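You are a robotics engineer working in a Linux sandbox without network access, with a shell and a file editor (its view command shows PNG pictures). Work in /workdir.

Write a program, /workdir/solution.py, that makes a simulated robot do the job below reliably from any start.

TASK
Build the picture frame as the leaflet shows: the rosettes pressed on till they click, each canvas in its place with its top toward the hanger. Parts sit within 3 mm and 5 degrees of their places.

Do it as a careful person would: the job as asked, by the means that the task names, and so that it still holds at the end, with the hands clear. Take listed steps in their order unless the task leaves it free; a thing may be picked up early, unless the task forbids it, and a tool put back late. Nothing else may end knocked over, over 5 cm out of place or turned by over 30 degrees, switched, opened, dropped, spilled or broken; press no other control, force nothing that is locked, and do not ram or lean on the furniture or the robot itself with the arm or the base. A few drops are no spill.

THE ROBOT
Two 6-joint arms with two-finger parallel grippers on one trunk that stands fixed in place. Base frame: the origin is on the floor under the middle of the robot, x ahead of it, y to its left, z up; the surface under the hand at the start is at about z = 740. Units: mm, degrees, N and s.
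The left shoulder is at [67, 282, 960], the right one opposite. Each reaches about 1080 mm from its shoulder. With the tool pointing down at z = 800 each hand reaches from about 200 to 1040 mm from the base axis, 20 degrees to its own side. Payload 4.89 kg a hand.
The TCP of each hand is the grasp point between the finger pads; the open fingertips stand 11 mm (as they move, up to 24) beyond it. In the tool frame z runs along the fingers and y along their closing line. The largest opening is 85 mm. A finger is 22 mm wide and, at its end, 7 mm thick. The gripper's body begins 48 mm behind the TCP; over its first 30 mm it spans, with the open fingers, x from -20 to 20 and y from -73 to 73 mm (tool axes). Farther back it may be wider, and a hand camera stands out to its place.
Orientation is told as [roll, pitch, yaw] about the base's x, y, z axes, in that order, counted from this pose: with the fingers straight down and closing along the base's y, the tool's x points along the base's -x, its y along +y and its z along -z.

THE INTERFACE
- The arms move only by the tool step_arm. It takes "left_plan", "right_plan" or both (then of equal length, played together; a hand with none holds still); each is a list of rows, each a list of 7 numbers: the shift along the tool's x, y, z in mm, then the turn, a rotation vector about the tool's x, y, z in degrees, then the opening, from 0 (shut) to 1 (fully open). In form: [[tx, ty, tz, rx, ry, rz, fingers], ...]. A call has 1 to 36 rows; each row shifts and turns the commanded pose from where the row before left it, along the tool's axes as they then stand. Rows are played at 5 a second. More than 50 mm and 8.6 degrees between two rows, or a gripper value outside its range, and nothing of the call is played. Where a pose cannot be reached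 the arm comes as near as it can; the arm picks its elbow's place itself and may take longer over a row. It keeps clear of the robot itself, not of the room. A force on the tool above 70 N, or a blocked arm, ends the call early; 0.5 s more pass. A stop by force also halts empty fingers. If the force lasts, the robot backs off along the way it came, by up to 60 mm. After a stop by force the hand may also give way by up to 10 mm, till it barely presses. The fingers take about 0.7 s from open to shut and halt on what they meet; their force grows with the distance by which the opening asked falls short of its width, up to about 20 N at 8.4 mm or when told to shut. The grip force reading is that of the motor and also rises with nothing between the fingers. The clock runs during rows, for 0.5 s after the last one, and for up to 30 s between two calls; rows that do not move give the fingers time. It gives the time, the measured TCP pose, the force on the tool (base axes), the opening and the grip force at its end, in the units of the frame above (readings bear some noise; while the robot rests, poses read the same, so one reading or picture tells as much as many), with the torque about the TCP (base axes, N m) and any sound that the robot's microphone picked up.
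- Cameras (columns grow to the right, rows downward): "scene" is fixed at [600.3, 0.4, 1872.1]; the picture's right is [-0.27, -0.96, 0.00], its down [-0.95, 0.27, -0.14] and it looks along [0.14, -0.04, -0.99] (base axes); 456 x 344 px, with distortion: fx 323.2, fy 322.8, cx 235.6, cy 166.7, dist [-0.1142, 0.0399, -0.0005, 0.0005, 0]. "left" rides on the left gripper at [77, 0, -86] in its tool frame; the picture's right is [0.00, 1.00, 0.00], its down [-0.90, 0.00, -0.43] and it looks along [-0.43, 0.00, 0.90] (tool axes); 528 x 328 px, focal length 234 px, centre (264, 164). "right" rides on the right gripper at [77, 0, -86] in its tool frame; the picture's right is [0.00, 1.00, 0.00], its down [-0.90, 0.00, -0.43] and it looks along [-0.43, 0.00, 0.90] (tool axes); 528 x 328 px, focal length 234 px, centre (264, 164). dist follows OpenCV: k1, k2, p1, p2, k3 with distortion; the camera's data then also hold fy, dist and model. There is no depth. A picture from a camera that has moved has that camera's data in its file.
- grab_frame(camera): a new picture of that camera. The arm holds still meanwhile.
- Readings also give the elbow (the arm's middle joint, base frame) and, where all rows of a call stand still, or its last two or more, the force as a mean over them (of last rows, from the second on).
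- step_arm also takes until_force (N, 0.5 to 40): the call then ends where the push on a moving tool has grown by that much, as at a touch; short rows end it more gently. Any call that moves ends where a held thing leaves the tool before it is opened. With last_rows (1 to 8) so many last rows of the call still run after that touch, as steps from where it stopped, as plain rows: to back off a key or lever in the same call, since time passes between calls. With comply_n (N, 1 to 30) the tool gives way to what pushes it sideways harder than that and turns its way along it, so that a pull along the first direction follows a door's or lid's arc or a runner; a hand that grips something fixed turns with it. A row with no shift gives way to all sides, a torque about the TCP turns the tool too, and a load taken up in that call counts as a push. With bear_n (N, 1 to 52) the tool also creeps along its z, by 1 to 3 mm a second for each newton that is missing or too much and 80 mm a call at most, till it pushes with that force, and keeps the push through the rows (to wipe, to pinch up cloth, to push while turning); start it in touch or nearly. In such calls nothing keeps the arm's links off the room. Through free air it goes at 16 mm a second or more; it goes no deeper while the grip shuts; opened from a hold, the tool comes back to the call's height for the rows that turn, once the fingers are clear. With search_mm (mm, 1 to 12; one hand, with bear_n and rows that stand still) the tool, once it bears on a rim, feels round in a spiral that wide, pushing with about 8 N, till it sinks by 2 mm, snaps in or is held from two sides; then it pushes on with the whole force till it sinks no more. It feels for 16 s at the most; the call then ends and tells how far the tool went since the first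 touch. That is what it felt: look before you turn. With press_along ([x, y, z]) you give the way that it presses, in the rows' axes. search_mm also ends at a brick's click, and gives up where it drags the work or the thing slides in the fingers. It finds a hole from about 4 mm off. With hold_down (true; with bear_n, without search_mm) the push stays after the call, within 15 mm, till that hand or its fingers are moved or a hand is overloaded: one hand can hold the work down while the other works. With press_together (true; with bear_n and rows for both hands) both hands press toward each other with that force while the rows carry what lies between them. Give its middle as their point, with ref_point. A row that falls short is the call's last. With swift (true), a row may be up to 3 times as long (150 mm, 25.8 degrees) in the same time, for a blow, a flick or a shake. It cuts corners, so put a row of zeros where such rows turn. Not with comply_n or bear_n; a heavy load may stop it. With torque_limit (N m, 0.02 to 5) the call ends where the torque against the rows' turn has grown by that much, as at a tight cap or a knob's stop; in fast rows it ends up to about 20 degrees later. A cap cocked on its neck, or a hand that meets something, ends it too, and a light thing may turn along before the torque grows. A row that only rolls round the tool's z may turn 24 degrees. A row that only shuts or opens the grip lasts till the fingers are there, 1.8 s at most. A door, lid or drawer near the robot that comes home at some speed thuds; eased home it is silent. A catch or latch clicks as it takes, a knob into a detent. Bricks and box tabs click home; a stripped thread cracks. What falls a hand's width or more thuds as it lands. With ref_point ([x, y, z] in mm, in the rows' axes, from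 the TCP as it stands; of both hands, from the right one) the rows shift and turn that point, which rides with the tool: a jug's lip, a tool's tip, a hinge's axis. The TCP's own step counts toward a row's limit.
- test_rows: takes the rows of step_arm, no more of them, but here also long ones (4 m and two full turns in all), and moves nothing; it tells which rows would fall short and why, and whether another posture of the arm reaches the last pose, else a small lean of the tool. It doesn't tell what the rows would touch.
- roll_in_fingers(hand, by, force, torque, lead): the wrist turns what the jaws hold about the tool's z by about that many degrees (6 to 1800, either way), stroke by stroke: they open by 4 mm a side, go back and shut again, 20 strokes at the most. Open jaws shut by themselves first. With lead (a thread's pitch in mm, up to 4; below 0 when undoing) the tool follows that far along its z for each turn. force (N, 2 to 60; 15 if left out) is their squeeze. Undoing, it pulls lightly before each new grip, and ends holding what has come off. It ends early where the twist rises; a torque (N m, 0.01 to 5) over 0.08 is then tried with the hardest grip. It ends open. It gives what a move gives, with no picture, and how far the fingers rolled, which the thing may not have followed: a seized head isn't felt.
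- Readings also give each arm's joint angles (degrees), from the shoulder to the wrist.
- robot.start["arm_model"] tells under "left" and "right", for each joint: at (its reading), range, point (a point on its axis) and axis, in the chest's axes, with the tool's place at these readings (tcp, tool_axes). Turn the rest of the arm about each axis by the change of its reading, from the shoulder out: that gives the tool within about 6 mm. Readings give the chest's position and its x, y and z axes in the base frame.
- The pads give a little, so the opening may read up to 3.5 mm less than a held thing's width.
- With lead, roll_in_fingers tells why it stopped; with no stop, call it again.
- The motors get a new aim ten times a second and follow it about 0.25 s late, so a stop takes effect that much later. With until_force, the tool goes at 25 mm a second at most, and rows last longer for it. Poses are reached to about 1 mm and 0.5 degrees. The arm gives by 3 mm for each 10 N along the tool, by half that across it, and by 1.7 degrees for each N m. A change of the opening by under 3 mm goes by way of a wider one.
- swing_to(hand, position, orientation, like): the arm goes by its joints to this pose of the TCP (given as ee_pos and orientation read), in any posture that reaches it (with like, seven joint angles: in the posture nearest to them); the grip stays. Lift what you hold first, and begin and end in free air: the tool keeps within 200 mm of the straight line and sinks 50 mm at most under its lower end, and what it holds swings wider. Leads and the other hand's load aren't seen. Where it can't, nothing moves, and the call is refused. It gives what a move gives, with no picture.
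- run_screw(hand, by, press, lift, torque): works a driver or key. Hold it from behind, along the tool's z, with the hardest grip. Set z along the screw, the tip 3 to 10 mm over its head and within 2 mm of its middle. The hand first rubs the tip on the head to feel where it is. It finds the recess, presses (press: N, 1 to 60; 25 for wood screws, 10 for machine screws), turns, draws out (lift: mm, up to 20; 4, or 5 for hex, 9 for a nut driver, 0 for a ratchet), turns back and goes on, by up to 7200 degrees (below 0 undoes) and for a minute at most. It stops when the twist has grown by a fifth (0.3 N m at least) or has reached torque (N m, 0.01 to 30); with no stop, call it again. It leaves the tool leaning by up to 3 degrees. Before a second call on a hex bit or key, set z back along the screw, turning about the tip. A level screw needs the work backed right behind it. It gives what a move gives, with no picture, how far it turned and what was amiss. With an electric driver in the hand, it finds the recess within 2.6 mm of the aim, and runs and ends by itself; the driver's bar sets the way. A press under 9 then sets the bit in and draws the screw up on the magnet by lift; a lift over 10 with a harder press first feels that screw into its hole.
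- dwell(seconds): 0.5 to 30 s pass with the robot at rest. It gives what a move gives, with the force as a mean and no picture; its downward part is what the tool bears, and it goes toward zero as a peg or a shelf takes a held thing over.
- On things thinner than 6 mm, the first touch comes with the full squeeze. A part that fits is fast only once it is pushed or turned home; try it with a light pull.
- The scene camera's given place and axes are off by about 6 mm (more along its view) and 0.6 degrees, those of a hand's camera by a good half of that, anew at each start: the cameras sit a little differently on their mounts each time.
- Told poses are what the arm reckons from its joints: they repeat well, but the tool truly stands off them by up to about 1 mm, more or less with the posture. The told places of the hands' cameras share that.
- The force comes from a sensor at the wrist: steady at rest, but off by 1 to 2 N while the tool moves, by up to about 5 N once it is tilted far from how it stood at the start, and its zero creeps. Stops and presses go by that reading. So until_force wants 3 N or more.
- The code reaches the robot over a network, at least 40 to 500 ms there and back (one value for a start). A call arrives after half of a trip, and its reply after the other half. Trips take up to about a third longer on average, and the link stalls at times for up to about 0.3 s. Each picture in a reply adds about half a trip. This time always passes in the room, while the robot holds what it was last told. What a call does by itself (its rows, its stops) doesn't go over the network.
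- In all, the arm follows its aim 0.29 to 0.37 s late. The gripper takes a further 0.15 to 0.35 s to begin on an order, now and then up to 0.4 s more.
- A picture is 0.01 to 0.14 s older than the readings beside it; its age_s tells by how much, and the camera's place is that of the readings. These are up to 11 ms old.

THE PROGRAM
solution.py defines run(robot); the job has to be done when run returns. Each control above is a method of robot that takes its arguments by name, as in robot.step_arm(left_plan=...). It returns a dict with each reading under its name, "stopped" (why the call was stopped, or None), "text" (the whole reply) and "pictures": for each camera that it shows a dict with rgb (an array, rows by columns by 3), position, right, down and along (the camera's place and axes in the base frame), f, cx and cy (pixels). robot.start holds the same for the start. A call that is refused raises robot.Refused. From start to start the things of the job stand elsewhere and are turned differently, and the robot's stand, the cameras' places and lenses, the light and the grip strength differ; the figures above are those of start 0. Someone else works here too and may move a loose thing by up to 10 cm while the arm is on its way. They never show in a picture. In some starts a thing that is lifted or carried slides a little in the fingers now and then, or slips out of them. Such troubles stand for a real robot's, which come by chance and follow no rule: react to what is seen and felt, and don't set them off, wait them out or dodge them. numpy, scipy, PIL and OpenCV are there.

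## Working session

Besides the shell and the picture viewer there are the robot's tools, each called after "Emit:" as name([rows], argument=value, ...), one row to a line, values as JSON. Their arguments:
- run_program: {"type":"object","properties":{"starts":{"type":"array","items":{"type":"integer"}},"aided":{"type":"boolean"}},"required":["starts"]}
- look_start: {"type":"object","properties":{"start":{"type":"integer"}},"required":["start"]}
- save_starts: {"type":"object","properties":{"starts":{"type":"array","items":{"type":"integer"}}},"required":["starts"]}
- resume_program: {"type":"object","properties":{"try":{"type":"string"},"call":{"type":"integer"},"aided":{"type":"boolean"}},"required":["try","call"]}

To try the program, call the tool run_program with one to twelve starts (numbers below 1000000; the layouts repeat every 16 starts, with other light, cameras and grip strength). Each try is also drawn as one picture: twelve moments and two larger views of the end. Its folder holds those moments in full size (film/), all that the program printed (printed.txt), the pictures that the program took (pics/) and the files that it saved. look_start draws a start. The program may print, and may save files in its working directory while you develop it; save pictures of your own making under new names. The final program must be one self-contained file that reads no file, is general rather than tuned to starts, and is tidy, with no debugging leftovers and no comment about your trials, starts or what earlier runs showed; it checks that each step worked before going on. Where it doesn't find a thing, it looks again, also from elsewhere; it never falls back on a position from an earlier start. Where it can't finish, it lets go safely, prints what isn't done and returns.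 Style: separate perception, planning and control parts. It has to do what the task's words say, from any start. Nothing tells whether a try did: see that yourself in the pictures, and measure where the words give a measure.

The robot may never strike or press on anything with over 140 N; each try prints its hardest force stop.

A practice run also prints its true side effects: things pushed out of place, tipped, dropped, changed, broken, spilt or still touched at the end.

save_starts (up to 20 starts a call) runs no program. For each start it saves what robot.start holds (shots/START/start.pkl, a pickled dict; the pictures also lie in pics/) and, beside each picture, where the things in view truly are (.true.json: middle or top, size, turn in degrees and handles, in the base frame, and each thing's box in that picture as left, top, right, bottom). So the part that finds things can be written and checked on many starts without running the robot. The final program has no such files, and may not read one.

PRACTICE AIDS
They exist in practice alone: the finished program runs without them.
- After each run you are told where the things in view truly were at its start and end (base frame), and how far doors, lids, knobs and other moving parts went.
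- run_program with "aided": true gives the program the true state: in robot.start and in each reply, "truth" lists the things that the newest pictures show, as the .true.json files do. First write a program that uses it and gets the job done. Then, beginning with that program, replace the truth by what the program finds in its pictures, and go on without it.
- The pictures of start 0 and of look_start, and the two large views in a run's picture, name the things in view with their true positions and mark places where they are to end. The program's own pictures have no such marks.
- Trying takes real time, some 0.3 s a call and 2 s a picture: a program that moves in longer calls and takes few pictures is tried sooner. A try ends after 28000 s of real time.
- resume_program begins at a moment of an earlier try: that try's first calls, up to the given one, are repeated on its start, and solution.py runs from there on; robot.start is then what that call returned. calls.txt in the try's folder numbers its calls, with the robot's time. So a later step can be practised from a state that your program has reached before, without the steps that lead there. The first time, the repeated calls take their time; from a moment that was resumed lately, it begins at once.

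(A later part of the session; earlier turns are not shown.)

Emit:
run_program(starts=[16,17,18,19,20,21,22,23,24,25,26,31])

```text
start 16: the program did not end by itself; ended at 106 s after 51 calls; force stops 0; side effects: none; picture: runs/012_start16/film.png
truly, at the start (base frame, mm): backing board middle [906.0, -50.0, 754.0], turned -90.0 degrees; long frame rail middle [715.0, -81.0, 747.0], turned -85.0 degrees; short frame rail middle [936.0, -232.0, 747.0], turned 2.0 degrees; long frame rail middle [782.0, -15.0, 747.0], turned -89.0 degrees; short frame rail middle [917.0, -326.0, 747.0], turned -41.0 degrees; long divider middle [1041.0, 38.0, 746.0], turned -86.0 degrees; short divider middle [751.0, -367.0, 746.0], turned -122.0 degrees; short divider middle [716.0, -512.0, 746.0], turned 74.0 degrees; small hill canvas middle [751.0, 299.0, 749.0], turned -105.0 degrees; small palm canvas middle [982.0, 162.0, 749.0], turned 88.0 degrees; small sunflower canvas middle [1008.0, 365.0, 749.0], turned -40.0 degrees; small harbour canvas middle [726.0, 188.0, 749.0], turned 136.0 degrees; small cat canvas middle [867.0, 262.0, 749.0], turned 4.0 degrees; small poppy canvas middle [891.0, 165.0, 749.0], turned 132.0 degrees; corner rosette middle [787.0, -267.0, 747.0], turned -52.0 degrees; corner rosette middle [975.0, -495.0, 747.0], turned 52.0 degrees
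truly, at the end (base frame, mm): backing board middle [906.0, -50.0, 754.0], turned -90.0 degrees; long frame rail middle [715.0, -81.0, 747.0], turned -85.0 degrees; short frame rail middle [936.0, -232.0, 747.0], turned 2.0 degrees; long frame rail middle [782.0, -15.0, 747.0], turned -89.0 degrees; short frame rail middle [917.0, -326.0, 747.0], turned -41.0 degrees; long divider middle [1041.0, 38.0, 746.0], turned -86.0 degrees; short divider middle [751.0, -367.0, 746.0], turned -122.0 degrees; short divider middle [716.0, -512.0, 746.0], turned 74.0 degrees; small hill canvas middle [751.0, 299.0, 749.0], turned -105.0 degrees; small palm canvas middle [982.0, 162.0, 749.0], turned 88.0 degrees; small sunflower canvas middle [1008.0, 365.0, 749.0], turned -40.0 degrees; small harbour canvas middle [726.0, 188.0, 749.0], turned 136.0 degrees; small cat canvas middle [867.0, 262.0, 749.0], turned 4.0 degrees; small poppy canvas middle [891.0, 165.0, 749.0], turned 132.0 degrees; corner rosette middle [787.0, -267.0, 747.0], turned -52.0 degrees; corner rosette middle [975.0, -495.0, 747.0], turned 52.0 degrees

start 17: the program ran to its end; ended at 886 s after 454 calls; force stops 0; side effects: none; picture: runs/012_start17/film.png
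truly, at the start (base frame, mm): backing board middle [856.0, 8.0, 754.0], turned -90.0 degrees; long frame rail middle [669.0, -48.0, 747.0], turned 85.0 degrees; short frame rail middle [862.0, -206.0, 747.0], turned 4.0 degrees; long frame rail middle [731.0, 2.0, 747.0], turned -90.0 degrees; short frame rail middle [879.0, -260.0, 747.0], turned 0.0 degrees; long divider middle [994.0, -16.0, 746.0], turned -97.0 degrees; short divider middle [840.0, -318.0, 746.0], turned 8.0 degrees; short divider middle [756.0, -431.0, 746.0], turned -149.0 degrees; small hill canvas middle [785.0, 301.0, 749.0], turned -58.0 degrees; small palm canvas middle [942.0, 194.0, 749.0], turned -1.0 degrees; small sunflower canvas middle [890.0, 307.0, 749.0], turned -156.0 degrees; small harbour canvas middle [863.0, 406.0, 749.0], turned -60.0 degrees; small cat canvas middle [675.0, 379.0, 749.0], turned 8.0 degrees; small poppy canvas middle [685.0, 215.0, 749.0], turned -70.0 degrees; corner rosette middle [1105.0, -207.0, 747.0], turned 145.0 degrees; corner rosette middle [726.0, -190.0, 747.0], turned 39.0 degrees
truly, at the end (base frame, mm): backing board middle [856.0, 8.0, 754.0], turned -91.0 degrees; long frame rail middle [913.0, 8.0, 755.0], turned -91.0 degrees; short frame rail middle [843.0, -119.0, 755.0], turned -1.0 degrees; long frame rail middle [778.0, 10.0, 755.0], turned 89.0 degrees; short frame rail middle [847.0, 136.0, 755.0], turned -1.0 degrees; long divider middle [845.0, 9.0, 754.0], turned 89.0 degrees; short divider middle [845.0, -31.0, 754.0], turned -1.0 degrees; short divider middle [846.0, 49.0, 754.0], turned 179.0 degrees; small hill canvas middle [877.0, 89.0, 760.0], turned -90.0 degrees; small palm canvas middle [876.0, 9.0, 760.0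], turned -91.0 degrees; small sunflower canvas middle [874.0, -72.0, 760.0], turned -91.0 degrees; small harbour canvas middle [816.0, 90.0, 760.0], turned -91.0 degrees; small cat canvas middle [816.0, 10.0, 760.0], turned -90.0 degrees; small poppy canvas middle [814.0, -70.0, 760.0], turned -91.0 degrees; corner rosette middle [914.0, 135.0, 769.0], turned 44.0 degrees; corner rosette middle [779.0, 137.0, 769.0], turned -46.0 degrees
the fingers did not get round the rosette
the long divider is not where it was
the long divider is not where it was
the long divider is not where it was
calls 454 views 137 real 1275s (steps 992 pics 171 cpu 65)

start 18: the program did not end by itself; ended at 112 s after 52 calls; force stops 0; side effects: none; picture: runs/012_start18/film.png
truly, at the start (base frame, mm): backing board middle [852.0, 106.0, 754.0], turned -90.0 degrees; long frame rail middle [665.0, 85.0, 747.0], turned -93.0 degrees; short frame rail middle [881.0, -140.0, 747.0], turned 6.0 degrees; long frame rail middle [727.0, 122.0, 747.0], turned -93.0 degrees; short frame rail middle [727.0, -410.0, 747.0], turned 74.0 degrees; long divider middle [989.0, 73.0, 746.0], turned 84.0 degrees; short divider middle [891.0, -336.0, 746.0], turned -83.0 degrees; short divider middle [735.0, -131.0, 746.0], turned -46.0 degrees; small hill canvas middle [811.0, 348.0, 749.0], turned 177.0 degrees; small palm canvas middle [665.0, 379.0, 749.0], turned 138.0 degrees; small sunflower canvas middle [930.0, 570.0, 749.0], turned -14.0 degrees; small harbour canvas middle [1057.0, 356.0, 749.0], turned 168.0 degrees; small cat canvas middle [950.0, 424.0, 749.0], turned -115.0 degrees; small poppy canvas middle [738.0, 563.0, 749.0], turned 119.0 degrees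; corner rosette middle [740.0, -234.0, 747.0], turned -95.0 degrees; corner rosette middle [762.0, -290.0, 747.0], turned 101.0 degrees
truly, at the end (base frame, mm): backing board middle [852.0, 106.0, 754.0], turned -90.0 degrees; long frame rail middle [665.0, 85.0, 747.0], turned -93.0 degrees; short frame rail middle [881.0, -140.0, 747.0], turned 6.0 degrees; long frame rail middle [727.0, 122.0, 747.0], turned -93.0 degrees; short frame rail middle [727.0, -410.0, 747.0], turned 74.0 degrees; long divider middle [989.0, 73.0, 746.0], turned 84.0 degrees; short divider middle [891.0, -336.0, 746.0], turned -83.0 degrees; short divider middle [735.0, -131.0, 746.0], turned -46.0 degrees; small hill canvas middle [811.0, 348.0, 749.0], turned 177.0 degrees; small palm canvas middle [665.0, 379.0, 749.0], turned 138.0 degrees; small sunflower canvas middle [930.0, 570.0, 749.0], turned -14.0 degrees; small harbour canvas middle [1057.0, 356.0, 749.0], turned 168.0 degrees; small cat canvas middle [950.0, 424.0, 749.0], turned -115.0 degrees; small poppy canvas middle [738.0, 563.0, 749.0], turned 119.0 degrees; corner rosette middle [740.0, -234.0, 747.0], turned -95.0 degrees; corner rosette middle [762.0, -290.0, 747.0], turned 101.0 degrees

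start 19: the program ran to its end; ended at 803 s after 450 calls; force stops 0; side effects: none; picture: runs/012_start19/film.png
truly, at the start (base frame, mm): backing board middle [856.0, 0.0, 754.0], turned -90.0 degrees; long frame rail middle [663.0, -31.0, 747.0], turned -89.0 degrees; short frame rail middle [963.0, -204.0, 747.0], turned 1.0 degrees; long frame rail middle [728.0, -1.0, 747.0], turned -93.0 degrees; short frame rail middle [917.0, -283.0, 747.0], turned -18.0 degrees; long divider middle [1003.0, 22.0, 746.0], turned 89.0 degrees; short divider middle [1027.0, -372.0, 746.0], turned -180.0 degrees; short divider middle [702.0, -369.0, 746.0], turned 158.0 degrees; small hill canvas middle [940.0, 283.0, 749.0], turned 121.0 degrees; small palm canvas middle [713.0, 198.0, 749.0], turned 105.0 degrees; small sunflower canvas middle [706.0, 359.0, 749.0], turned -96.0 degrees; small harbour canvas middle [906.0, 191.0, 749.0], turned -16.0 degrees; small cat canvas middle [802.0, 422.0, 749.0], turned 26.0 degrees; small poppy canvas middle [815.0, 215.0, 749.0], turned 88.0 degrees; corner rosette middle [674.0, -459.0, 747.0], turned -123.0 degrees; corner rosette middle [809.0, -229.0, 747.0], turned -160.0 degrees
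truly, at the end (base frame, mm): backing board middle [848.0, -2.0, 754.0], turned -94.0 degrees; long frame rail middle [904.0, -6.0, 755.0], turned 86.0 degrees; short frame rail middle [845.0, 126.0, 755.0], turned -4.0 degrees; long frame rail middle [769.0, 3.0, 755.0], turned 86.0 degrees; short frame rail middle [828.0, -128.0, 755.0], turned 176.0 degrees; long divider middle [836.0, -1.0, 754.0], turned 86.0 degrees; short divider middle [840.0, 39.0, 754.0], turned 176.0 degrees; short divider middle [834.0, -41.0, 754.0], turned -4.0 degrees; small hill canvas middle [872.0, 76.0, 760.0], turned -94.0 degrees; small palm canvas middle [867.0, -3.0, 760.0], turned -94.0 degrees; small sunflower canvas middle [861.0, -82.0, 760.0], turned -94.0 degrees; small harbour canvas middle [812.0, 81.0, 760.0], turned -94.0 degrees; small cat canvas middle [807.0, 1.0, 760.0], turned -95.0 degrees; small poppy canvas middle [800.0, -78.0, 760.0], turned -94.0 degrees; corner rosette middle [760.0, -124.0, 769.0], turned 131.0 degrees; corner rosette middle [778.0, 130.0, 769.0], turned 85.0 degrees
the left arm was stopped: stopped in row 7 (left hand): the held thing left the tool; the commanded pose is now the measured one
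calls 450 views 141 real 1232s (steps 968 pics 151 cpu 65)

start 20: the program ran to its end; ended at 889 s after 387 calls; force stops 0; side effects: none; picture: runs/012_start20/film.png
truly, at the start (base frame, mm): backing board middle [848.0, -100.0, 754.0], turned -88.0 degrees; long frame rail middle [657.0, -103.0, 747.0], turned -87.0 degrees; short frame rail middle [839.0, -368.0, 747.0], turned 68.0 degrees; long frame rail middle [712.0, -62.0, 747.0], turned -93.0 degrees; short frame rail middle [1033.0, -357.0, 747.0], turned -93.0 degrees; long divider middle [1000.0, -66.0, 746.0], turned -78.0 degrees; short divider middle [746.0, -580.0, 746.0], turned -53.0 degrees; short divider middle [947.0, -328.0, 746.0], turned 105.0 degrees; small hill canvas middle [810.0, 282.0, 749.0], turned 126.0 degrees; small palm canvas middle [754.0, 159.0, 749.0], turned 78.0 degrees; small sunflower canvas middle [974.0, 319.0, 749.0], turned 78.0 degrees; small harbour canvas middle [892.0, 129.0, 749.0], turned -125.0 degrees; small cat canvas middle [700.0, 301.0, 749.0], turned 140.0 degrees; small poppy canvas middle [995.0, 122.0, 749.0], turned -130.0 degrees; corner rosette middle [975.0, -513.0, 747.0], turned 110.0 degrees; corner rosette middle [864.0, -529.0, 747.0], turned 160.0 degrees
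truly, at the end (base frame, mm): backing board middle [849.0, -101.0, 754.0], turned -88.0 degrees; long frame rail middle [769.0, -104.0, 755.0], turned 92.0 degrees; short frame rail middle [842.0, -229.0, 755.0], turned 3.0 degrees; long frame rail middle [905.0, -99.0, 755.0], turned 92.0 degrees; short frame rail middle [832.0, 27.0, 755.0], turned -178.0 degrees; long divider middle [838.0, -101.0, 754.0], turned -88.0 degrees; short divider middle [840.0, -141.0, 754.0], turned -178.0 degrees; short divider middle [836.0, -62.0, 754.0], turned 2.0 degrees; small hill canvas middle [865.0, -20.0, 760.0], turned -88.0 degrees; small palm canvas middle [868.0, -100.0, 760.0], turned -88.0 degrees; small sunflower canvas middle [871.0, -179.0, 760.0], turned -88.0 degrees; small harbour canvas middle [803.0, -23.0, 760.0], turned -88.0 degrees; small cat canvas middle [807.0, -103.0, 760.0], turned -88.0 degrees; small poppy canvas middle [810.0, -182.0, 760.0], turned -88.0 degrees; corner rosette middle [900.0, 29.0, 769.0], turned 166.0 degrees; corner rosette middle [910.0, -226.0, 769.0], turned 46.0 degrees
the harbour canvas is not where it was
calls 387 views 120 real 1297s (steps 882 pics 189 cpu 62)

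start 21: the program ran to its end; ended at 731 s after 403 calls; force stops 0; side effects: none; picture: runs/012_start21/film.png
truly, at the start (base frame, mm): backing board middle [844.0, -28.0, 754.0], turned -88.0 degrees; long frame rail middle [651.0, -118.0, 747.0], turned -89.0 degrees; short frame rail middle [699.0, -363.0, 747.0], turned 71.0 degrees; long frame rail middle [707.0, -58.0, 747.0], turned -89.0 degrees; short frame rail middle [885.0, -279.0, 747.0], turned -12.0 degrees; long divider middle [990.0, -104.0, 746.0], turned 81.0 degrees; short divider middle [1019.0, -302.0, 746.0], turned 108.0 degrees; short divider middle [1006.0, -440.0, 746.0], turned 80.0 degrees; small hill canvas middle [925.0, 383.0, 749.0], turned 161.0 degrees; small palm canvas middle [663.0, 145.0, 749.0], turned 11.0 degrees; small sunflower canvas middle [990.0, 135.0, 749.0], turned -94.0 degrees; small harbour canvas middle [961.0, 280.0, 749.0], turned -91.0 degrees; small cat canvas middle [876.0, 201.0, 749.0], turned 110.0 degrees; small poppy canvas middle [693.0, 259.0, 749.0], turned 151.0 degrees; corner rosette middle [773.0, -401.0, 747.0], turned 89.0 degrees; corner rosette middle [768.0, -543.0, 747.0], turned -170.0 degrees
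truly, at the end (base frame, mm): backing board middle [844.0, -28.0, 754.0], turned -88.0 degrees; long frame rail middle [901.0, -26.0, 755.0], turned 92.0 degrees; short frame rail middle [829.0, 99.0, 755.0], turned 2.0 degrees; long frame rail middle [765.0, -31.0, 755.0], turned 92.0 degrees; short frame rail middle [838.0, -156.0, 755.0], turned 2.0 degrees; long divider middle [833.0, -28.0, 754.0], turned 92.0 degrees; short divider middle [832.0, 12.0, 754.0], turned -178.0 degrees; short divider middle [834.0, -67.0, 754.0], turned 2.0 degrees; small hill canvas middle [860.0, 53.0, 760.0], turned -88.0 degrees; small palm canvas middle [863.0, -27.0, 760.0], turned -88.0 degrees; small sunflower canvas middle [865.0, -107.0, 760.0], turned -88.0 degrees; small harbour canvas middle [799.0, 51.0, 760.0], turned -88.0 degrees; small cat canvas middle [802.0, -29.0, 760.0], turned -88.0 degrees; small poppy canvas middle [806.0, -108.0, 760.0], turned -88.0 degrees; corner rosette middle [770.0, -158.0, 769.0], turned 2.0 degrees; corner rosette middle [905.0, -153.0, 769.0], turned 91.0 degrees
the short rail is not where it was
calls 403 views 129 real 1124s (steps 761 pics 139 cpu 60)

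start 22: the program ran to its end; ended at 681 s after 369 calls; force stops 0; side effects: none; picture: runs/012_start22/film.png
truly, at the start (base frame, mm): backing board middle [846.0, 27.0, 754.0], turned -90.0 degrees; long frame rail middle [656.0, -35.0, 747.0], turned -88.0 degrees; short frame rail middle [854.0, -178.0, 747.0], turned 13.0 degrees; long frame rail middle [715.0, -6.0, 747.0], turned -95.0 degrees; short frame rail middle [799.0, -269.0, 747.0], turned -1.0 degrees; long divider middle [980.0, -6.0, 746.0], turned -85.0 degrees; short divider middle [1000.0, -358.0, 746.0], turned -178.0 degrees; short divider middle [836.0, -484.0, 746.0], turned -178.0 degrees; small hill canvas middle [761.0, 264.0, 749.0], turned -174.0 degrees; small palm canvas middle [998.0, 225.0, 749.0], turned 88.0 degrees; small sunflower canvas middle [946.0, 370.0, 749.0], turned -106.0 degrees; small harbour canvas middle [921.0, 239.0, 749.0], turned -99.0 degrees; small cat canvas middle [714.0, 391.0, 749.0], turned 4.0 degrees; small poppy canvas middle [839.0, 369.0, 749.0], turned -154.0 degrees; corner rosette middle [961.0, -409.0, 747.0], turned 149.0 degrees; corner rosette middle [820.0, -393.0, 747.0], turned 56.0 degrees
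truly, at the end (base frame, mm): backing board middle [844.0, 26.0, 754.0], turned -89.0 degrees; long frame rail middle [900.0, 27.0, 755.0], turned 91.0 degrees; short frame rail middle [834.0, -102.0, 755.0], turned 1.0 degrees; long frame rail middle [764.0, 25.0, 755.0], turned 91.0 degrees; short frame rail middle [831.0, 154.0, 755.0], turned 1.0 degrees; long divider middle [833.0, 26.0, 754.0], turned -89.0 degrees; short divider middle [831.0, 66.0, 754.0], turned -179.0 degrees; short divider middle [834.0, -14.0, 754.0], turned -179.0 degrees; small hill canvas middle [861.0, 106.0, 760.0], turned -89.0 degrees; small palm canvas middle [862.0, 27.0, 760.0], turned -89.0 degrees; small sunflower canvas middle [863.0, -53.0, 760.0], turned -89.0 degrees; small harbour canvas middle [800.0, 106.0, 760.0], turned -89.0 degrees; small cat canvas middle [803.0, 25.0, 760.0], turned -90.0 degrees; small poppy canvas middle [804.0, -54.0, 760.0], turned -90.0 degrees; corner rosette middle [902.0, -101.0, 769.0], turned 46.0 degrees; corner rosette middle [763.0, 152.0, 769.0], turned -45.0 degrees
the short rail is not where it was
the rosette is not where it was
calls 369 views 114 real 1033s (steps 684 pics 134 cpu 57)

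start 23: the program did not end by itself; ended at 100 s after 51 calls; force stops 0; side effects: none; picture: runs/012_start23/film.png
truly, at the start (base frame, mm): backing board middle [872.0, -45.0, 754.0], turned -89.0 degrees; long frame rail middle [649.0, -69.0, 747.0], turned -93.0 degrees; short frame rail middle [1044.0, -230.0, 747.0], turned 94.0 degrees; long frame rail middle [734.0, -76.0, 747.0], turned -87.0 degrees; short frame rail middle [708.0, -497.0, 747.0], turned 130.0 degrees; long divider middle [1012.0, -16.0, 746.0], turned -93.0 degrees; short divider middle [1015.0, -404.0, 746.0], turned -152.0 degrees; short divider middle [888.0, -473.0, 746.0], turned 0.0 degrees; small hill canvas middle [852.0, 420.0, 749.0], turned -51.0 degrees; small palm canvas middle [678.0, 151.0, 749.0], turned -142.0 degrees; small sunflower canvas middle [1010.0, 364.0, 749.0], turned -61.0 degrees; small harbour canvas middle [904.0, 197.0, 749.0], turned -93.0 degrees; small cat canvas middle [788.0, 318.0, 749.0], turned -120.0 degrees; small poppy canvas middle [800.0, 179.0, 749.0], turned 42.0 degrees; corner rosette middle [909.0, -293.0, 747.0], turned 9.0 degrees; corner rosette middle [710.0, -381.0, 747.0], turned -136.0 degrees
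truly, at the end (base frame, mm): backing board middle [872.0, -45.0, 754.0], turned -89.0 degrees; long frame rail middle [649.0, -69.0, 747.0], turned -93.0 degrees; short frame rail middle [1044.0, -230.0, 747.0], turned 94.0 degrees; long frame rail middle [734.0, -76.0, 747.0], turned -87.0 degrees; short frame rail middle [708.0, -497.0, 747.0], turned 130.0 degrees; long divider middle [1012.0, -16.0, 746.0], turned -93.0 degrees; short divider middle [1015.0, -404.0, 746.0], turned -152.0 degrees; short divider middle [888.0, -473.0, 746.0], turned 0.0 degrees; small hill canvas middle [852.0, 420.0, 749.0], turned -51.0 degrees; small palm canvas middle [678.0, 151.0, 749.0], turned -142.0 degrees; small sunflower canvas middle [1010.0, 364.0, 749.0], turned -61.0 degrees; small harbour canvas middle [904.0, 197.0, 749.0], turned -93.0 degrees; small cat canvas middle [788.0, 318.0, 749.0], turned -120.0 degrees; small poppy canvas middle [800.0, 179.0, 749.0], turned 42.0 degrees; corner rosette middle [909.0, -293.0, 747.0], turned 9.0 degrees; corner rosette middle [710.0, -381.0, 747.0], turned -136.0 degrees

start 24: the program ran to its end; ended at 902 s after 438 calls; force stops 0; side effects: none; picture: runs/012_start24/film.png
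truly, at the start (base frame, mm): backing board middle [855.0, -73.0, 754.0], turned -93.0 degrees; long frame rail middle [662.0, -138.0, 747.0], turned -85.0 degrees; short frame rail middle [891.0, -305.0, 747.0], turned 5.0 degrees; long frame rail middle [726.0, -94.0, 747.0], turned -91.0 degrees; short frame rail middle [882.0, -365.0, 747.0], turned -3.0 degrees; long divider middle [1031.0, -68.0, 746.0], turned 93.0 degrees; short divider middle [807.0, -452.0, 746.0], turned -176.0 degrees; short divider middle [717.0, -527.0, 746.0], turned -121.0 degrees; small hill canvas middle [987.0, 152.0, 749.0], turned -76.0 degrees; small palm canvas middle [751.0, 130.0, 749.0], turned 124.0 degrees; small sunflower canvas middle [882.0, 149.0, 749.0], turned 49.0 degrees; small harbour canvas middle [978.0, 308.0, 749.0], turned -177.0 degrees; small cat canvas middle [758.0, 282.0, 749.0], turned 98.0 degrees; small poppy canvas middle [658.0, 267.0, 749.0], turned 167.0 degrees; corner rosette middle [798.0, -255.0, 747.0], turned 83.0 degrees; corner rosette middle [837.0, -566.0, 747.0], turned -170.0 degrees
truly, at the end (base frame, mm): backing board middle [857.0, -73.0, 754.0], turned -93.0 degrees; long frame rail middle [913.0, -77.0, 755.0], turned 87.0 degrees; short frame rail middle [852.0, 54.0, 755.0], turned -3.0 degrees; long frame rail middle [778.0, -70.0, 755.0], turned 87.0 degrees; short frame rail middle [838.0, -200.0, 755.0], turned -3.0 degrees; long divider middle [846.0, -72.0, 754.0], turned -93.0 degrees; short divider middle [844.0, -112.0, 754.0], turned 177.0 degrees; short divider middle [848.0, -33.0, 754.0], turned 177.0 degrees; small hill canvas middle [880.0, 6.0, 760.0], turned -93.0 degrees; small palm canvas middle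 [877.0, -74.0, 760.0], turned -93.0 degrees; small sunflower canvas middle [872.0, -154.0, 760.0], turned -93.0 degrees; small harbour canvas middle [820.0, 8.0, 760.0], turned -93.0 degrees; small cat canvas middle [816.0, -71.0, 760.0], turned -93.0 degrees; small poppy canvas middle [811.0, -151.0, 760.0], turned -93.0 degrees; corner rosette middle [771.0, -196.0, 769.0], turned -5.0 degrees; corner rosette middle [906.0, -204.0, 769.0], turned 87.0 degrees
the sunflower canvas is not where it was
the sunflower canvas is not where it was
the sunflower canvas is not where it was
the sunflower canvas is not where it was
calls 438 views 132 real 1438s (steps 989 pics 202 cpu 62)

start 25: the program did not end by itself; ended at 96 s after 51 calls; force stops 0; side effects: none; picture: runs/012_start25/film.png
truly, at the start (base frame, mm): backing board middle [853.0, 56.0, 754.0], turned -90.0 degrees; long frame rail middle [650.0, 17.0, 747.0], turned 78.0 degrees; short frame rail middle [753.0, -433.0, 747.0], turned 136.0 degrees; long frame rail middle [729.0, 43.0, 747.0], turned -88.0 degrees; short frame rail middle [939.0, -177.0, 747.0], turned 8.0 degrees; long divider middle [918.0, -115.0, 746.0], turned -177.0 degrees; short divider middle [837.0, -317.0, 746.0], turned 4.0 degrees; short divider middle [681.0, -297.0, 746.0], turned -1.0 degrees; small hill canvas middle [824.0, 299.0, 749.0], turned 41.0 degrees; small palm canvas middle [678.0, 239.0, 749.0], turned -100.0 degrees; small sunflower canvas middle [698.0, 377.0, 749.0], turned -55.0 degrees; small harbour canvas middle [973.0, 246.0, 749.0], turned -160.0 degrees; small cat canvas middle [993.0, 397.0, 749.0], turned -141.0 degrees; small poppy canvas middle [759.0,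 494.0, 749.0], turned -123.0 degrees; corner rosette middle [819.0, -200.0, 747.0], turned -41.0 degrees; corner rosette middle [930.0, -315.0, 747.0], turned 167.0 degrees
truly, at the end (base frame, mm): backing board middle [853.0, 56.0, 754.0], turned -90.0 degrees; long frame rail middle [650.0, 17.0, 747.0], turned 78.0 degrees; short frame rail middle [753.0, -433.0, 747.0], turned 136.0 degrees; long frame rail middle [729.0, 43.0, 747.0], turned -88.0 degrees; short frame rail middle [939.0, -177.0, 747.0], turned 8.0 degrees; long divider middle [918.0, -115.0, 746.0], turned -177.0 degrees; short divider middle [837.0, -317.0, 746.0], turned 4.0 degrees; short divider middle [681.0, -297.0, 746.0], turned -1.0 degrees; small hill canvas middle [824.0, 299.0, 749.0], turned 41.0 degrees; small palm canvas middle [678.0, 239.0, 749.0], turned -100.0 degrees; small harbour canvas middle [973.0, 246.0, 749.0], turned -160.0 degrees; small cat canvas middle [993.0, 397.0, 749.0], turned -141.0 degrees; small poppy canvas middle [759.0, 494.0, 749.0], turned -123.0 degrees; corner rosette middle [819.0, -200.0, 747.0], turned -41.0 degrees; corner rosette middle [930.0, -315.0, 747.0], turned 167.0 degrees; corner rosette middle [744.0, -217.0, 747.0], turned -103.0 degrees

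start 26: the program did not end by itself; ended at 120 s after 51 calls; force stops 0; side effects: none; picture: runs/012_start26/film.png
truly, at the start (base frame, mm): backing board middle [864.0, 10.0, 754.0], turned -85.0 degrees; long frame rail middle [654.0, 20.0, 747.0], turned -87.0 degrees; short frame rail middle [738.0, -221.0, 747.0], turned 178.0 degrees; long frame rail middle [728.0, -1.0, 747.0], turned 93.0 degrees; short frame rail middle [961.0, -215.0, 747.0], turned 29.0 degrees; long divider middle [1030.0, 74.0, 746.0], turned 86.0 degrees; short divider middle [932.0, -305.0, 746.0], turned -175.0 degrees; short divider middle [740.0, -480.0, 746.0], turned -27.0 degrees; small hill canvas middle [848.0, 309.0, 749.0], turned -107.0 degrees; small palm canvas middle [686.0, 228.0, 749.0], turned -7.0 degrees; small sunflower canvas middle [943.0, 274.0, 749.0], turned -89.0 degrees; small harbour canvas middle [663.0, 326.0, 749.0], turned -100.0 degrees; small cat canvas middle [882.0, 424.0, 749.0], turned 153.0 degrees; small poppy canvas middle [1039.0, 310.0, 749.0], turned -67.0 degrees; corner rosette middle [726.0, -171.0, 747.0], turned 64.0 degrees; corner rosette middle [751.0, -381.0, 747.0], turned -145.0 degrees
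truly, at the end (base frame, mm): backing board middle [864.0, 10.0, 754.0], turned -85.0 degrees; long frame rail middle [654.0, 20.0, 747.0], turned -87.0 degrees; short frame rail middle [738.0, -221.0, 747.0], turned 178.0 degrees; long frame rail middle [728.0, -1.0, 747.0], turned 93.0 degrees; short frame rail middle [961.0, -215.0, 747.0], turned 29.0 degrees; long divider middle [1030.0, 74.0, 746.0], turned 86.0 degrees; short divider middle [932.0, -305.0, 746.0], turned -175.0 degrees; short divider middle [740.0, -480.0, 746.0], turned -27.0 degrees; small hill canvas middle [848.0, 309.0, 749.0], turned -107.0 degrees; small palm canvas middle [686.0, 228.0, 749.0], turned -7.0 degrees; small sunflower canvas middle [943.0, 274.0, 749.0], turned -89.0 degrees; small harbour canvas middle [663.0, 326.0, 749.0], turned -100.0 degrees; small cat canvas middle [882.0, 424.0, 749.0], turned 153.0 degrees; small poppy canvas middle [1039.0, 310.0, 749.0], turned -67.0 degrees; corner rosette middle [726.0, -171.0, 747.0], turned 64.0 degrees; corner rosette middle [751.0, -381.0, 747.0], turned -145.0 degrees

start 31: the program ran to its end; ended at 1172 s after 561 calls; force stops 0; side effects: none; picture: runs/012_start31/film.png
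truly, at the start (base frame, mm): backing board middle [850.0, -48.0, 754.0], turned 87.0 degrees; long frame rail middle [667.0, -120.0, 747.0], turned -85.0 degrees; short frame rail middle [806.0, -243.0, 747.0], turned 4.0 degrees; long frame rail middle [721.0, -50.0, 747.0], turned -90.0 degrees; short frame rail middle [823.0, -302.0, 747.0], turned 169.0 degrees; long divider middle [1008.0, -27.0, 746.0], turned -108.0 degrees; short divider middle [886.0, -369.0, 746.0], turned -17.0 degrees; short divider middle [976.0, -278.0, 746.0], turned -51.0 degrees; small hill canvas middle [1047.0, 282.0, 749.0], turned -100.0 degrees; small palm canvas middle [821.0, 176.0, 749.0], turned 176.0 degrees; small sunflower canvas middle [864.0, 382.0, 749.0], turned -44.0 degrees; small harbour canvas middle [708.0, 353.0, 749.0], turned -110.0 degrees; small cat canvas middle [725.0, 182.0, 749.0], turned -155.0 degrees; small poppy canvas middle [925.0, 240.0, 749.0], turned 133.0 degrees; corner rosette middle [702.0, -299.0, 747.0], turned -136.0 degrees; corner rosette middle [764.0, -374.0, 747.0], turned 25.0 degrees
truly, at the end (base frame, mm): backing board middle [836.0, -23.0, 754.0], turned 84.0 degrees; long frame rail middle [915.0, -31.0, 755.0], turned -96.0 degrees; short frame rail middle [860.0, 103.0, 755.0], turned 174.0 degrees; long frame rail middle [780.0, -18.0, 755.0], turned -96.0 degrees; short frame rail middle [835.0, -151.0, 755.0], turned 174.0 degrees; long divider middle [848.0, -24.0, 754.0], turned -96.0 degrees; short divider middle [844.0, -64.0, 754.0], turned 174.0 degrees; short divider middle [852.0, 15.0, 754.0], turned -6.0 degrees; small hill canvas middle [810.0, -101.0, 760.0], turned 85.0 degrees; small palm canvas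 middle [816.0, -21.0, 760.0], turned 84.0 degrees; small sunflower canvas middle [825.0, 57.0, 760.0], turned 85.0 degrees; small harbour canvas middle [870.0, -106.0, 760.0], turned 84.0 degrees; small cat canvas middle [877.0, -28.0, 760.0], turned 84.0 degrees; small poppy canvas middle [886.0, 52.0, 760.0], turned 84.0 degrees; corner rosette middle [927.0, 96.0, 769.0], turned -141.0 degrees; corner rosette middle [768.0, -145.0, 769.0], turned 130.0 degrees
the bottom left rosette does not go in
the board is not where it was
the board is not where it was
the board is not where it was
the board is not where it was
the right arm was stopped: stopped in row 1 (right hand): the held thing left the tool; the commanded pose is now the measured one
calls 561 views 152 real 1963s (steps 1508 pics 226 cpu 62)
```

```bash
cd /workdir; ls runs/012_start16; cat runs/012_start16/printed.txt | tail -5; tail -3 runs/012_start16/calls.txt | cut -c1-200; dmesg 2>/dev/null | tail -5; cat /sys/fs/cgroup/memory.events /sys/fs/cgroup/memory.max /sys/fs/cgroup/memory.peak 2>/dev/null; free -m; df -h /workdir | tail -1; grep -h "grab" runs/012_start17/log.txt | cut -c1-900; python3 sm.py 012_start17; python3 sm.py 012_start31
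```

```text
calls.txt
film
film.png
pics
printed.txt
solution.py
49 102.1 s grab_frame
50 106.1 s step_arm
51 106.3 s grab_frame
               total        used        free      shared  buff/cache   available
Mem:            3984         299        3560          13         349        3685
Swap:              0           0           0
/dev/vda        252G  2.7G   79G   4% /
[3]    grab ['stopped', 'text', 'taken', 'pictures'] taken
[72]    grab ['stopped', 'text', 'taken', 'pictures'] taken
== 012_start17
 1 long rail     l x-41 y0 l7 w23 m2 sup 0.93/0.87/0.92 c0.6 c0.6 c0.9 V0.90(-0.3,0.2,-0.0,0.1)
 2 long rail     l x-48 y0 l-15 w23 m5 sup 0.85/0.70/0.87 c0.6 c0.6 c2.6 V0.71(-0.3,0.3,0.0,-0.0)
 3 short rail    r x0 y0 l0 w23 m1 sup 0.85/0.78/0.72 c-0.2 c0.1 c0.1 V0.85(0.1,0.1,-0.0,-0.1)
 4 short rail    r x-18 y0 l-15 w23 m1 sup 0.96/0.78/0.80 c0.0 c0.2 c0.4 V0.53(-1.9,0.3,0.0,-0.1)
 5 rosette       r x0 y0 l0 w22 m3 sup 0.76/0.80/0.90 snap c-0.2 V0.67(0.5,0.1,0.0,1.2)
 6 rosette       r x0 y0 l0 w22 m3 sup 0.80/0.82/0.83 snap c-0.1 V0.86(0.3,-0.0,-0.0,0.2)
 7 rosette       l x0 y0 l0 w22 m2 sup 0.73/0.90/0.78 snap c0.5 V0.74(-0.2,-0.6,-0.0,0.3)
 8 rosette       r x7 y23 l-45 w22 * m0 sup 0.69/0.00/0.00 REACH !fingers did not get round the rosett!
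 9 rosette       r x8 y0 l-45 w22 * m0 sup 0.52/0.79/0.00 
10 rosette       l x0 y0 l0 w22 m3 sup 0.94/0.83/0.84 snap c1.1 V0.80(0.2,-0.1,-0.0,-1.0)
11 long divider  r x-88 y180 l37 w8 * m0 sup 0.51/1.00/0.00 
12 long divider  r x0 y0 l0 w8 m0 sup 0.15/0.00/0.00 !long divider is not where it was!
13 long divider  r x0 y0 l0 w8 m0 sup 0.11/0.00/0.00 !long divider is not where it was!
14 long divider  r x0 y0 l0 w8 m0 sup 0.14/0.00/0.00 !long divider is not where it was!
15 long divider  r x0 y0 l0 w8 m1 sup 0.83/0.83/0.81 c-0.9 c-0.8 c-0.3 V1.00(-0.8,0.1,0.0,-0.1)
16 short divider r x-21 y0 l0 w8 m13 sup 0.89/0.81/0.83 c5.5 c5.6 c5.3 c5.4 c6.5 c6.6 c2.6 rub c-0.3 c0.0 V1.00(0.4,-0.2,0.0,-0.1)
17 short divider r x-21 y0 l0 w8 m1 sup 0.79/1.00/0.72 c4.5 rub c1.5 c1.6 V1.00(0.6,0.7,0.0,-0.0)
18 hill canvas   l x0 y0 l0 w50 m2 sup 0.87/0.93/0.87 c1.0 c0.9 c1.0 V0.57(1.0,1.1,0.0,2.2)
19 poppy canvas  l x0 y0 l0 w50 m1 sup 0.90/0.89/0.89 c0.1 c0.1 c0.1 V0.95(0.2,-1.0,-0.0,0.2)
20 harbour canva l x0 y0 l0 w50 m5 sup 0.79/0.90/0.83 c0.2 c0.0 c0.3 V0.78(-0.6,-0.5,0.0,-0.2)
21 palm canvas   l x2 y0 l-7 w50 m4 sup 0.82/0.88/0.72 c0.2 c0.1 c0.1 V0.75(-0.4,0.2,-0.0,0.1)
22 cat canvas    l x0 y0 l0 w50 m5 sup 0.83/0.88/0.85 c0.4 c0.2 c0.3 V0.73(-0.5,-0.5,-0.0,0.9)
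23 sunflower can l x0 y90 l-15 w70 m24 sup 0.78/0.77/0.35 c6.7 c6.6 c6.1 c6.1 c6.7 c6.7 c5.9 c5.9 c6.1 c6.2 c6.5 c6.5 c-0.2 c-0.1 c0.1 V0.73(0.6,-0.1,-0.0,-0.1)
== 012_start31
 1 long rail     l x-41 y0 l7 w23 m4 sup 0.77/0.74/0.92 c0.9 c0.9 c2.1 V0.94(-0.5,0.4,0.0,0.0)
 2 long rail     r x-48 y0 l-15 w23 m2 sup 0.73/0.62/0.87 c0.1 c0.0 c0.6 V0.79(0.8,-0.0,0.0,-0.0)
 3 short rail    r x0 y180 l0 w23 m7 sup 0.97/0.83/0.80 c0.1 c0.1 c0.3 V0.76(-0.4,0.1,0.0,-0.1)
 4 short rail    r x19 y0 l7 w23 m7 sup 0.94/0.82/0.85 c0.3 c0.2 c0.9 V0.97(0.6,0.1,-0.0,-0.3)
 5 rosette       r x0 y0 l0 w22 m2 sup 0.64/0.80/0.75 c5.1 S-0.2,-0.1,-0.7 snap V0.55(0.2,0.0,0.0,-0.7)
 6 rosette       r x0 y0 l0 w22 m49 sup 0.76/0.45/0.70 REACH c6.4 S-0.4,1.9,-1.5 REACH c4.2 c4.2 REACH c4.5 S-1.0,6.0,0.2 REACH c4.6 c4.6 REACH c10.1 S0.7,-0.6,-5.6 c4.1 c4.1 REACH c4.5 S-0.1,-0.2,0.4 c4.4 c4.4 REACH c4.8 S-0.1,-0.1,0.4 c4.8 c4.8 REACH REACH R
 7 rosette       r x0 y0 l0 w22 m0 sup 0.73/0.78/0.29 !board is not where it was!
 8 rosette       r x0 y0 l0 w22 m0 sup 0.70/0.78/0.27 !board is not where it was!
 9 rosette       r x0 y0 l0 w22 m0 sup 0.82/0.79/0.27 !board is not where it was!
10 rosette       r x0 y0 l0 w22 m0 sup 0.79/0.79/0.26 !board is not where it was!
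11 rosette       r x0 y0 l0 w22 m1 sup 0.76/0.81/0.76 snap c0.9 V0.60(-0.0,0.1,-0.0,-0.7)
12 rosette       r x0 y0 l0 w22 m3 sup 0.61/0.37/0.71 snap c0.9 V0.74(-0.1,1.0,-0.0,11.7)
13 rosette       l x-2 y-135 l-15 w22 m2 sup 0.81/0.80/0.68 snap c1.5 V0.86(-1.0,-0.4,0.0,-1.1)
14 long divider  r x-59 y0 l-30 w8 m0 sup 0.35/0.00/0.00 !right arm was stopped: stopped in ro!
15 long divider  r x-59 y0 l-30 w8 m4 sup 0.81/0.79/0.63 c2.4 rub c-0.3 c-0.2 V1.00(-0.1,0.1,0.0,0.1)
16 short divider r x-21 y0 l0 w8 m4 sup 1.00/1.00/0.80 c0.3 c0.4 c0.6 V1.00(0.0,0.2,0.0,0.2)
17 short divider r x20 y0 l7 w8 m1 sup 1.00/0.95/0.81 c3.4 rub c0.3 c0.4 V0.98(-0.5,-0.5,0.0,0.0)
18 poppy canvas  l x0 y0 l0 w50 m1 sup 0.83/0.84/0.92 c-0.3 c-0.3 c-0.1 V0.96(0.7,-0.5,0.0,0.2)
19 palm canvas   l x0 y180 l0 w50 m2 sup 0.95/0.96/0.83 c-0.1 c-0.1 c0.1 V0.96(0.2,-0.1,-0.0,-0.4)
20 cat canvas    r x0 y180 l0 w50 m1 sup 0.67/0.91/0.84 c1.0 c0.8 c0.9 V0.58(-0.6,-0.4,-0.0,-0.1)
21 sunflower can l x0 y0 l0 w50 m5 sup 0.93/0.94/0.81 c5.4 c5.4 c0.3 c0.4 c0.7 V0.85(-0.9,-0.3,-0.0,0.1)
22 harbour canva l x-9 y0 l37 w50 m1 sup 0.98/0.87/0.76 c-0.1 c-0.3 c-0.2 V0.91(0.4,-0.1,0.0,-0.1)
23 hill canvas   l x0 y90 l-22 w70 * m0 sup 0.70/1.00/0.00 
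24 hill canvas   l x-2 y0 l7 w50 m4 sup 0.92/0.98/0.79 c-0.3 c-0.5 c-0.4 V0.92(0.4,-0.2,-0.0,0.2)
```

```bash
cd /workdir && wc src/* && cat build.sh && ls && free -m && nproc
```

```text
  165   791  6456 src/a_geometry.py
  190  1296  9016 src/b_kit.py
  551  3438 28378 src/c_perception.py
  370  2254 18821 src/d_planning.py
   75   638  5409 src/dev.py
  150   737  6566 src/e_control.py
   23   178  1483 src/exp.py
  261  1172 11736 src/f_job.py
   56   161  4680 src/motifs.txt
 1841 10665 92545 total
#!/bin/bash
# build.sh [dev tail ...]
cd /workdir
python3 - "$@" <<'P'
import sys,glob
s=''.join(open(f).read() for f in sorted(glob.glob('src/[a-g]_*.py'))).replace('#MOTIFS#',open('src/motifs.txt').read())
open('sol.py','w').write(s.rstrip()+'\n')
open('solution.py','w').write(s.rstrip()+'\n'+''.join('\n\n'+open(f).read() for f in sys.argv[1:]))
P
bak
build.sh
dv.py
ex1.py
lg.sh
pics
runs
shots
show.py
sm.py
sol.py
solution.py
src
start0
tmp
xlib.py
               total        used        free      shared  buff/cache   available
Mem:            3984         301        3590          13         316        3682
Swap:              0           0           0
2
```

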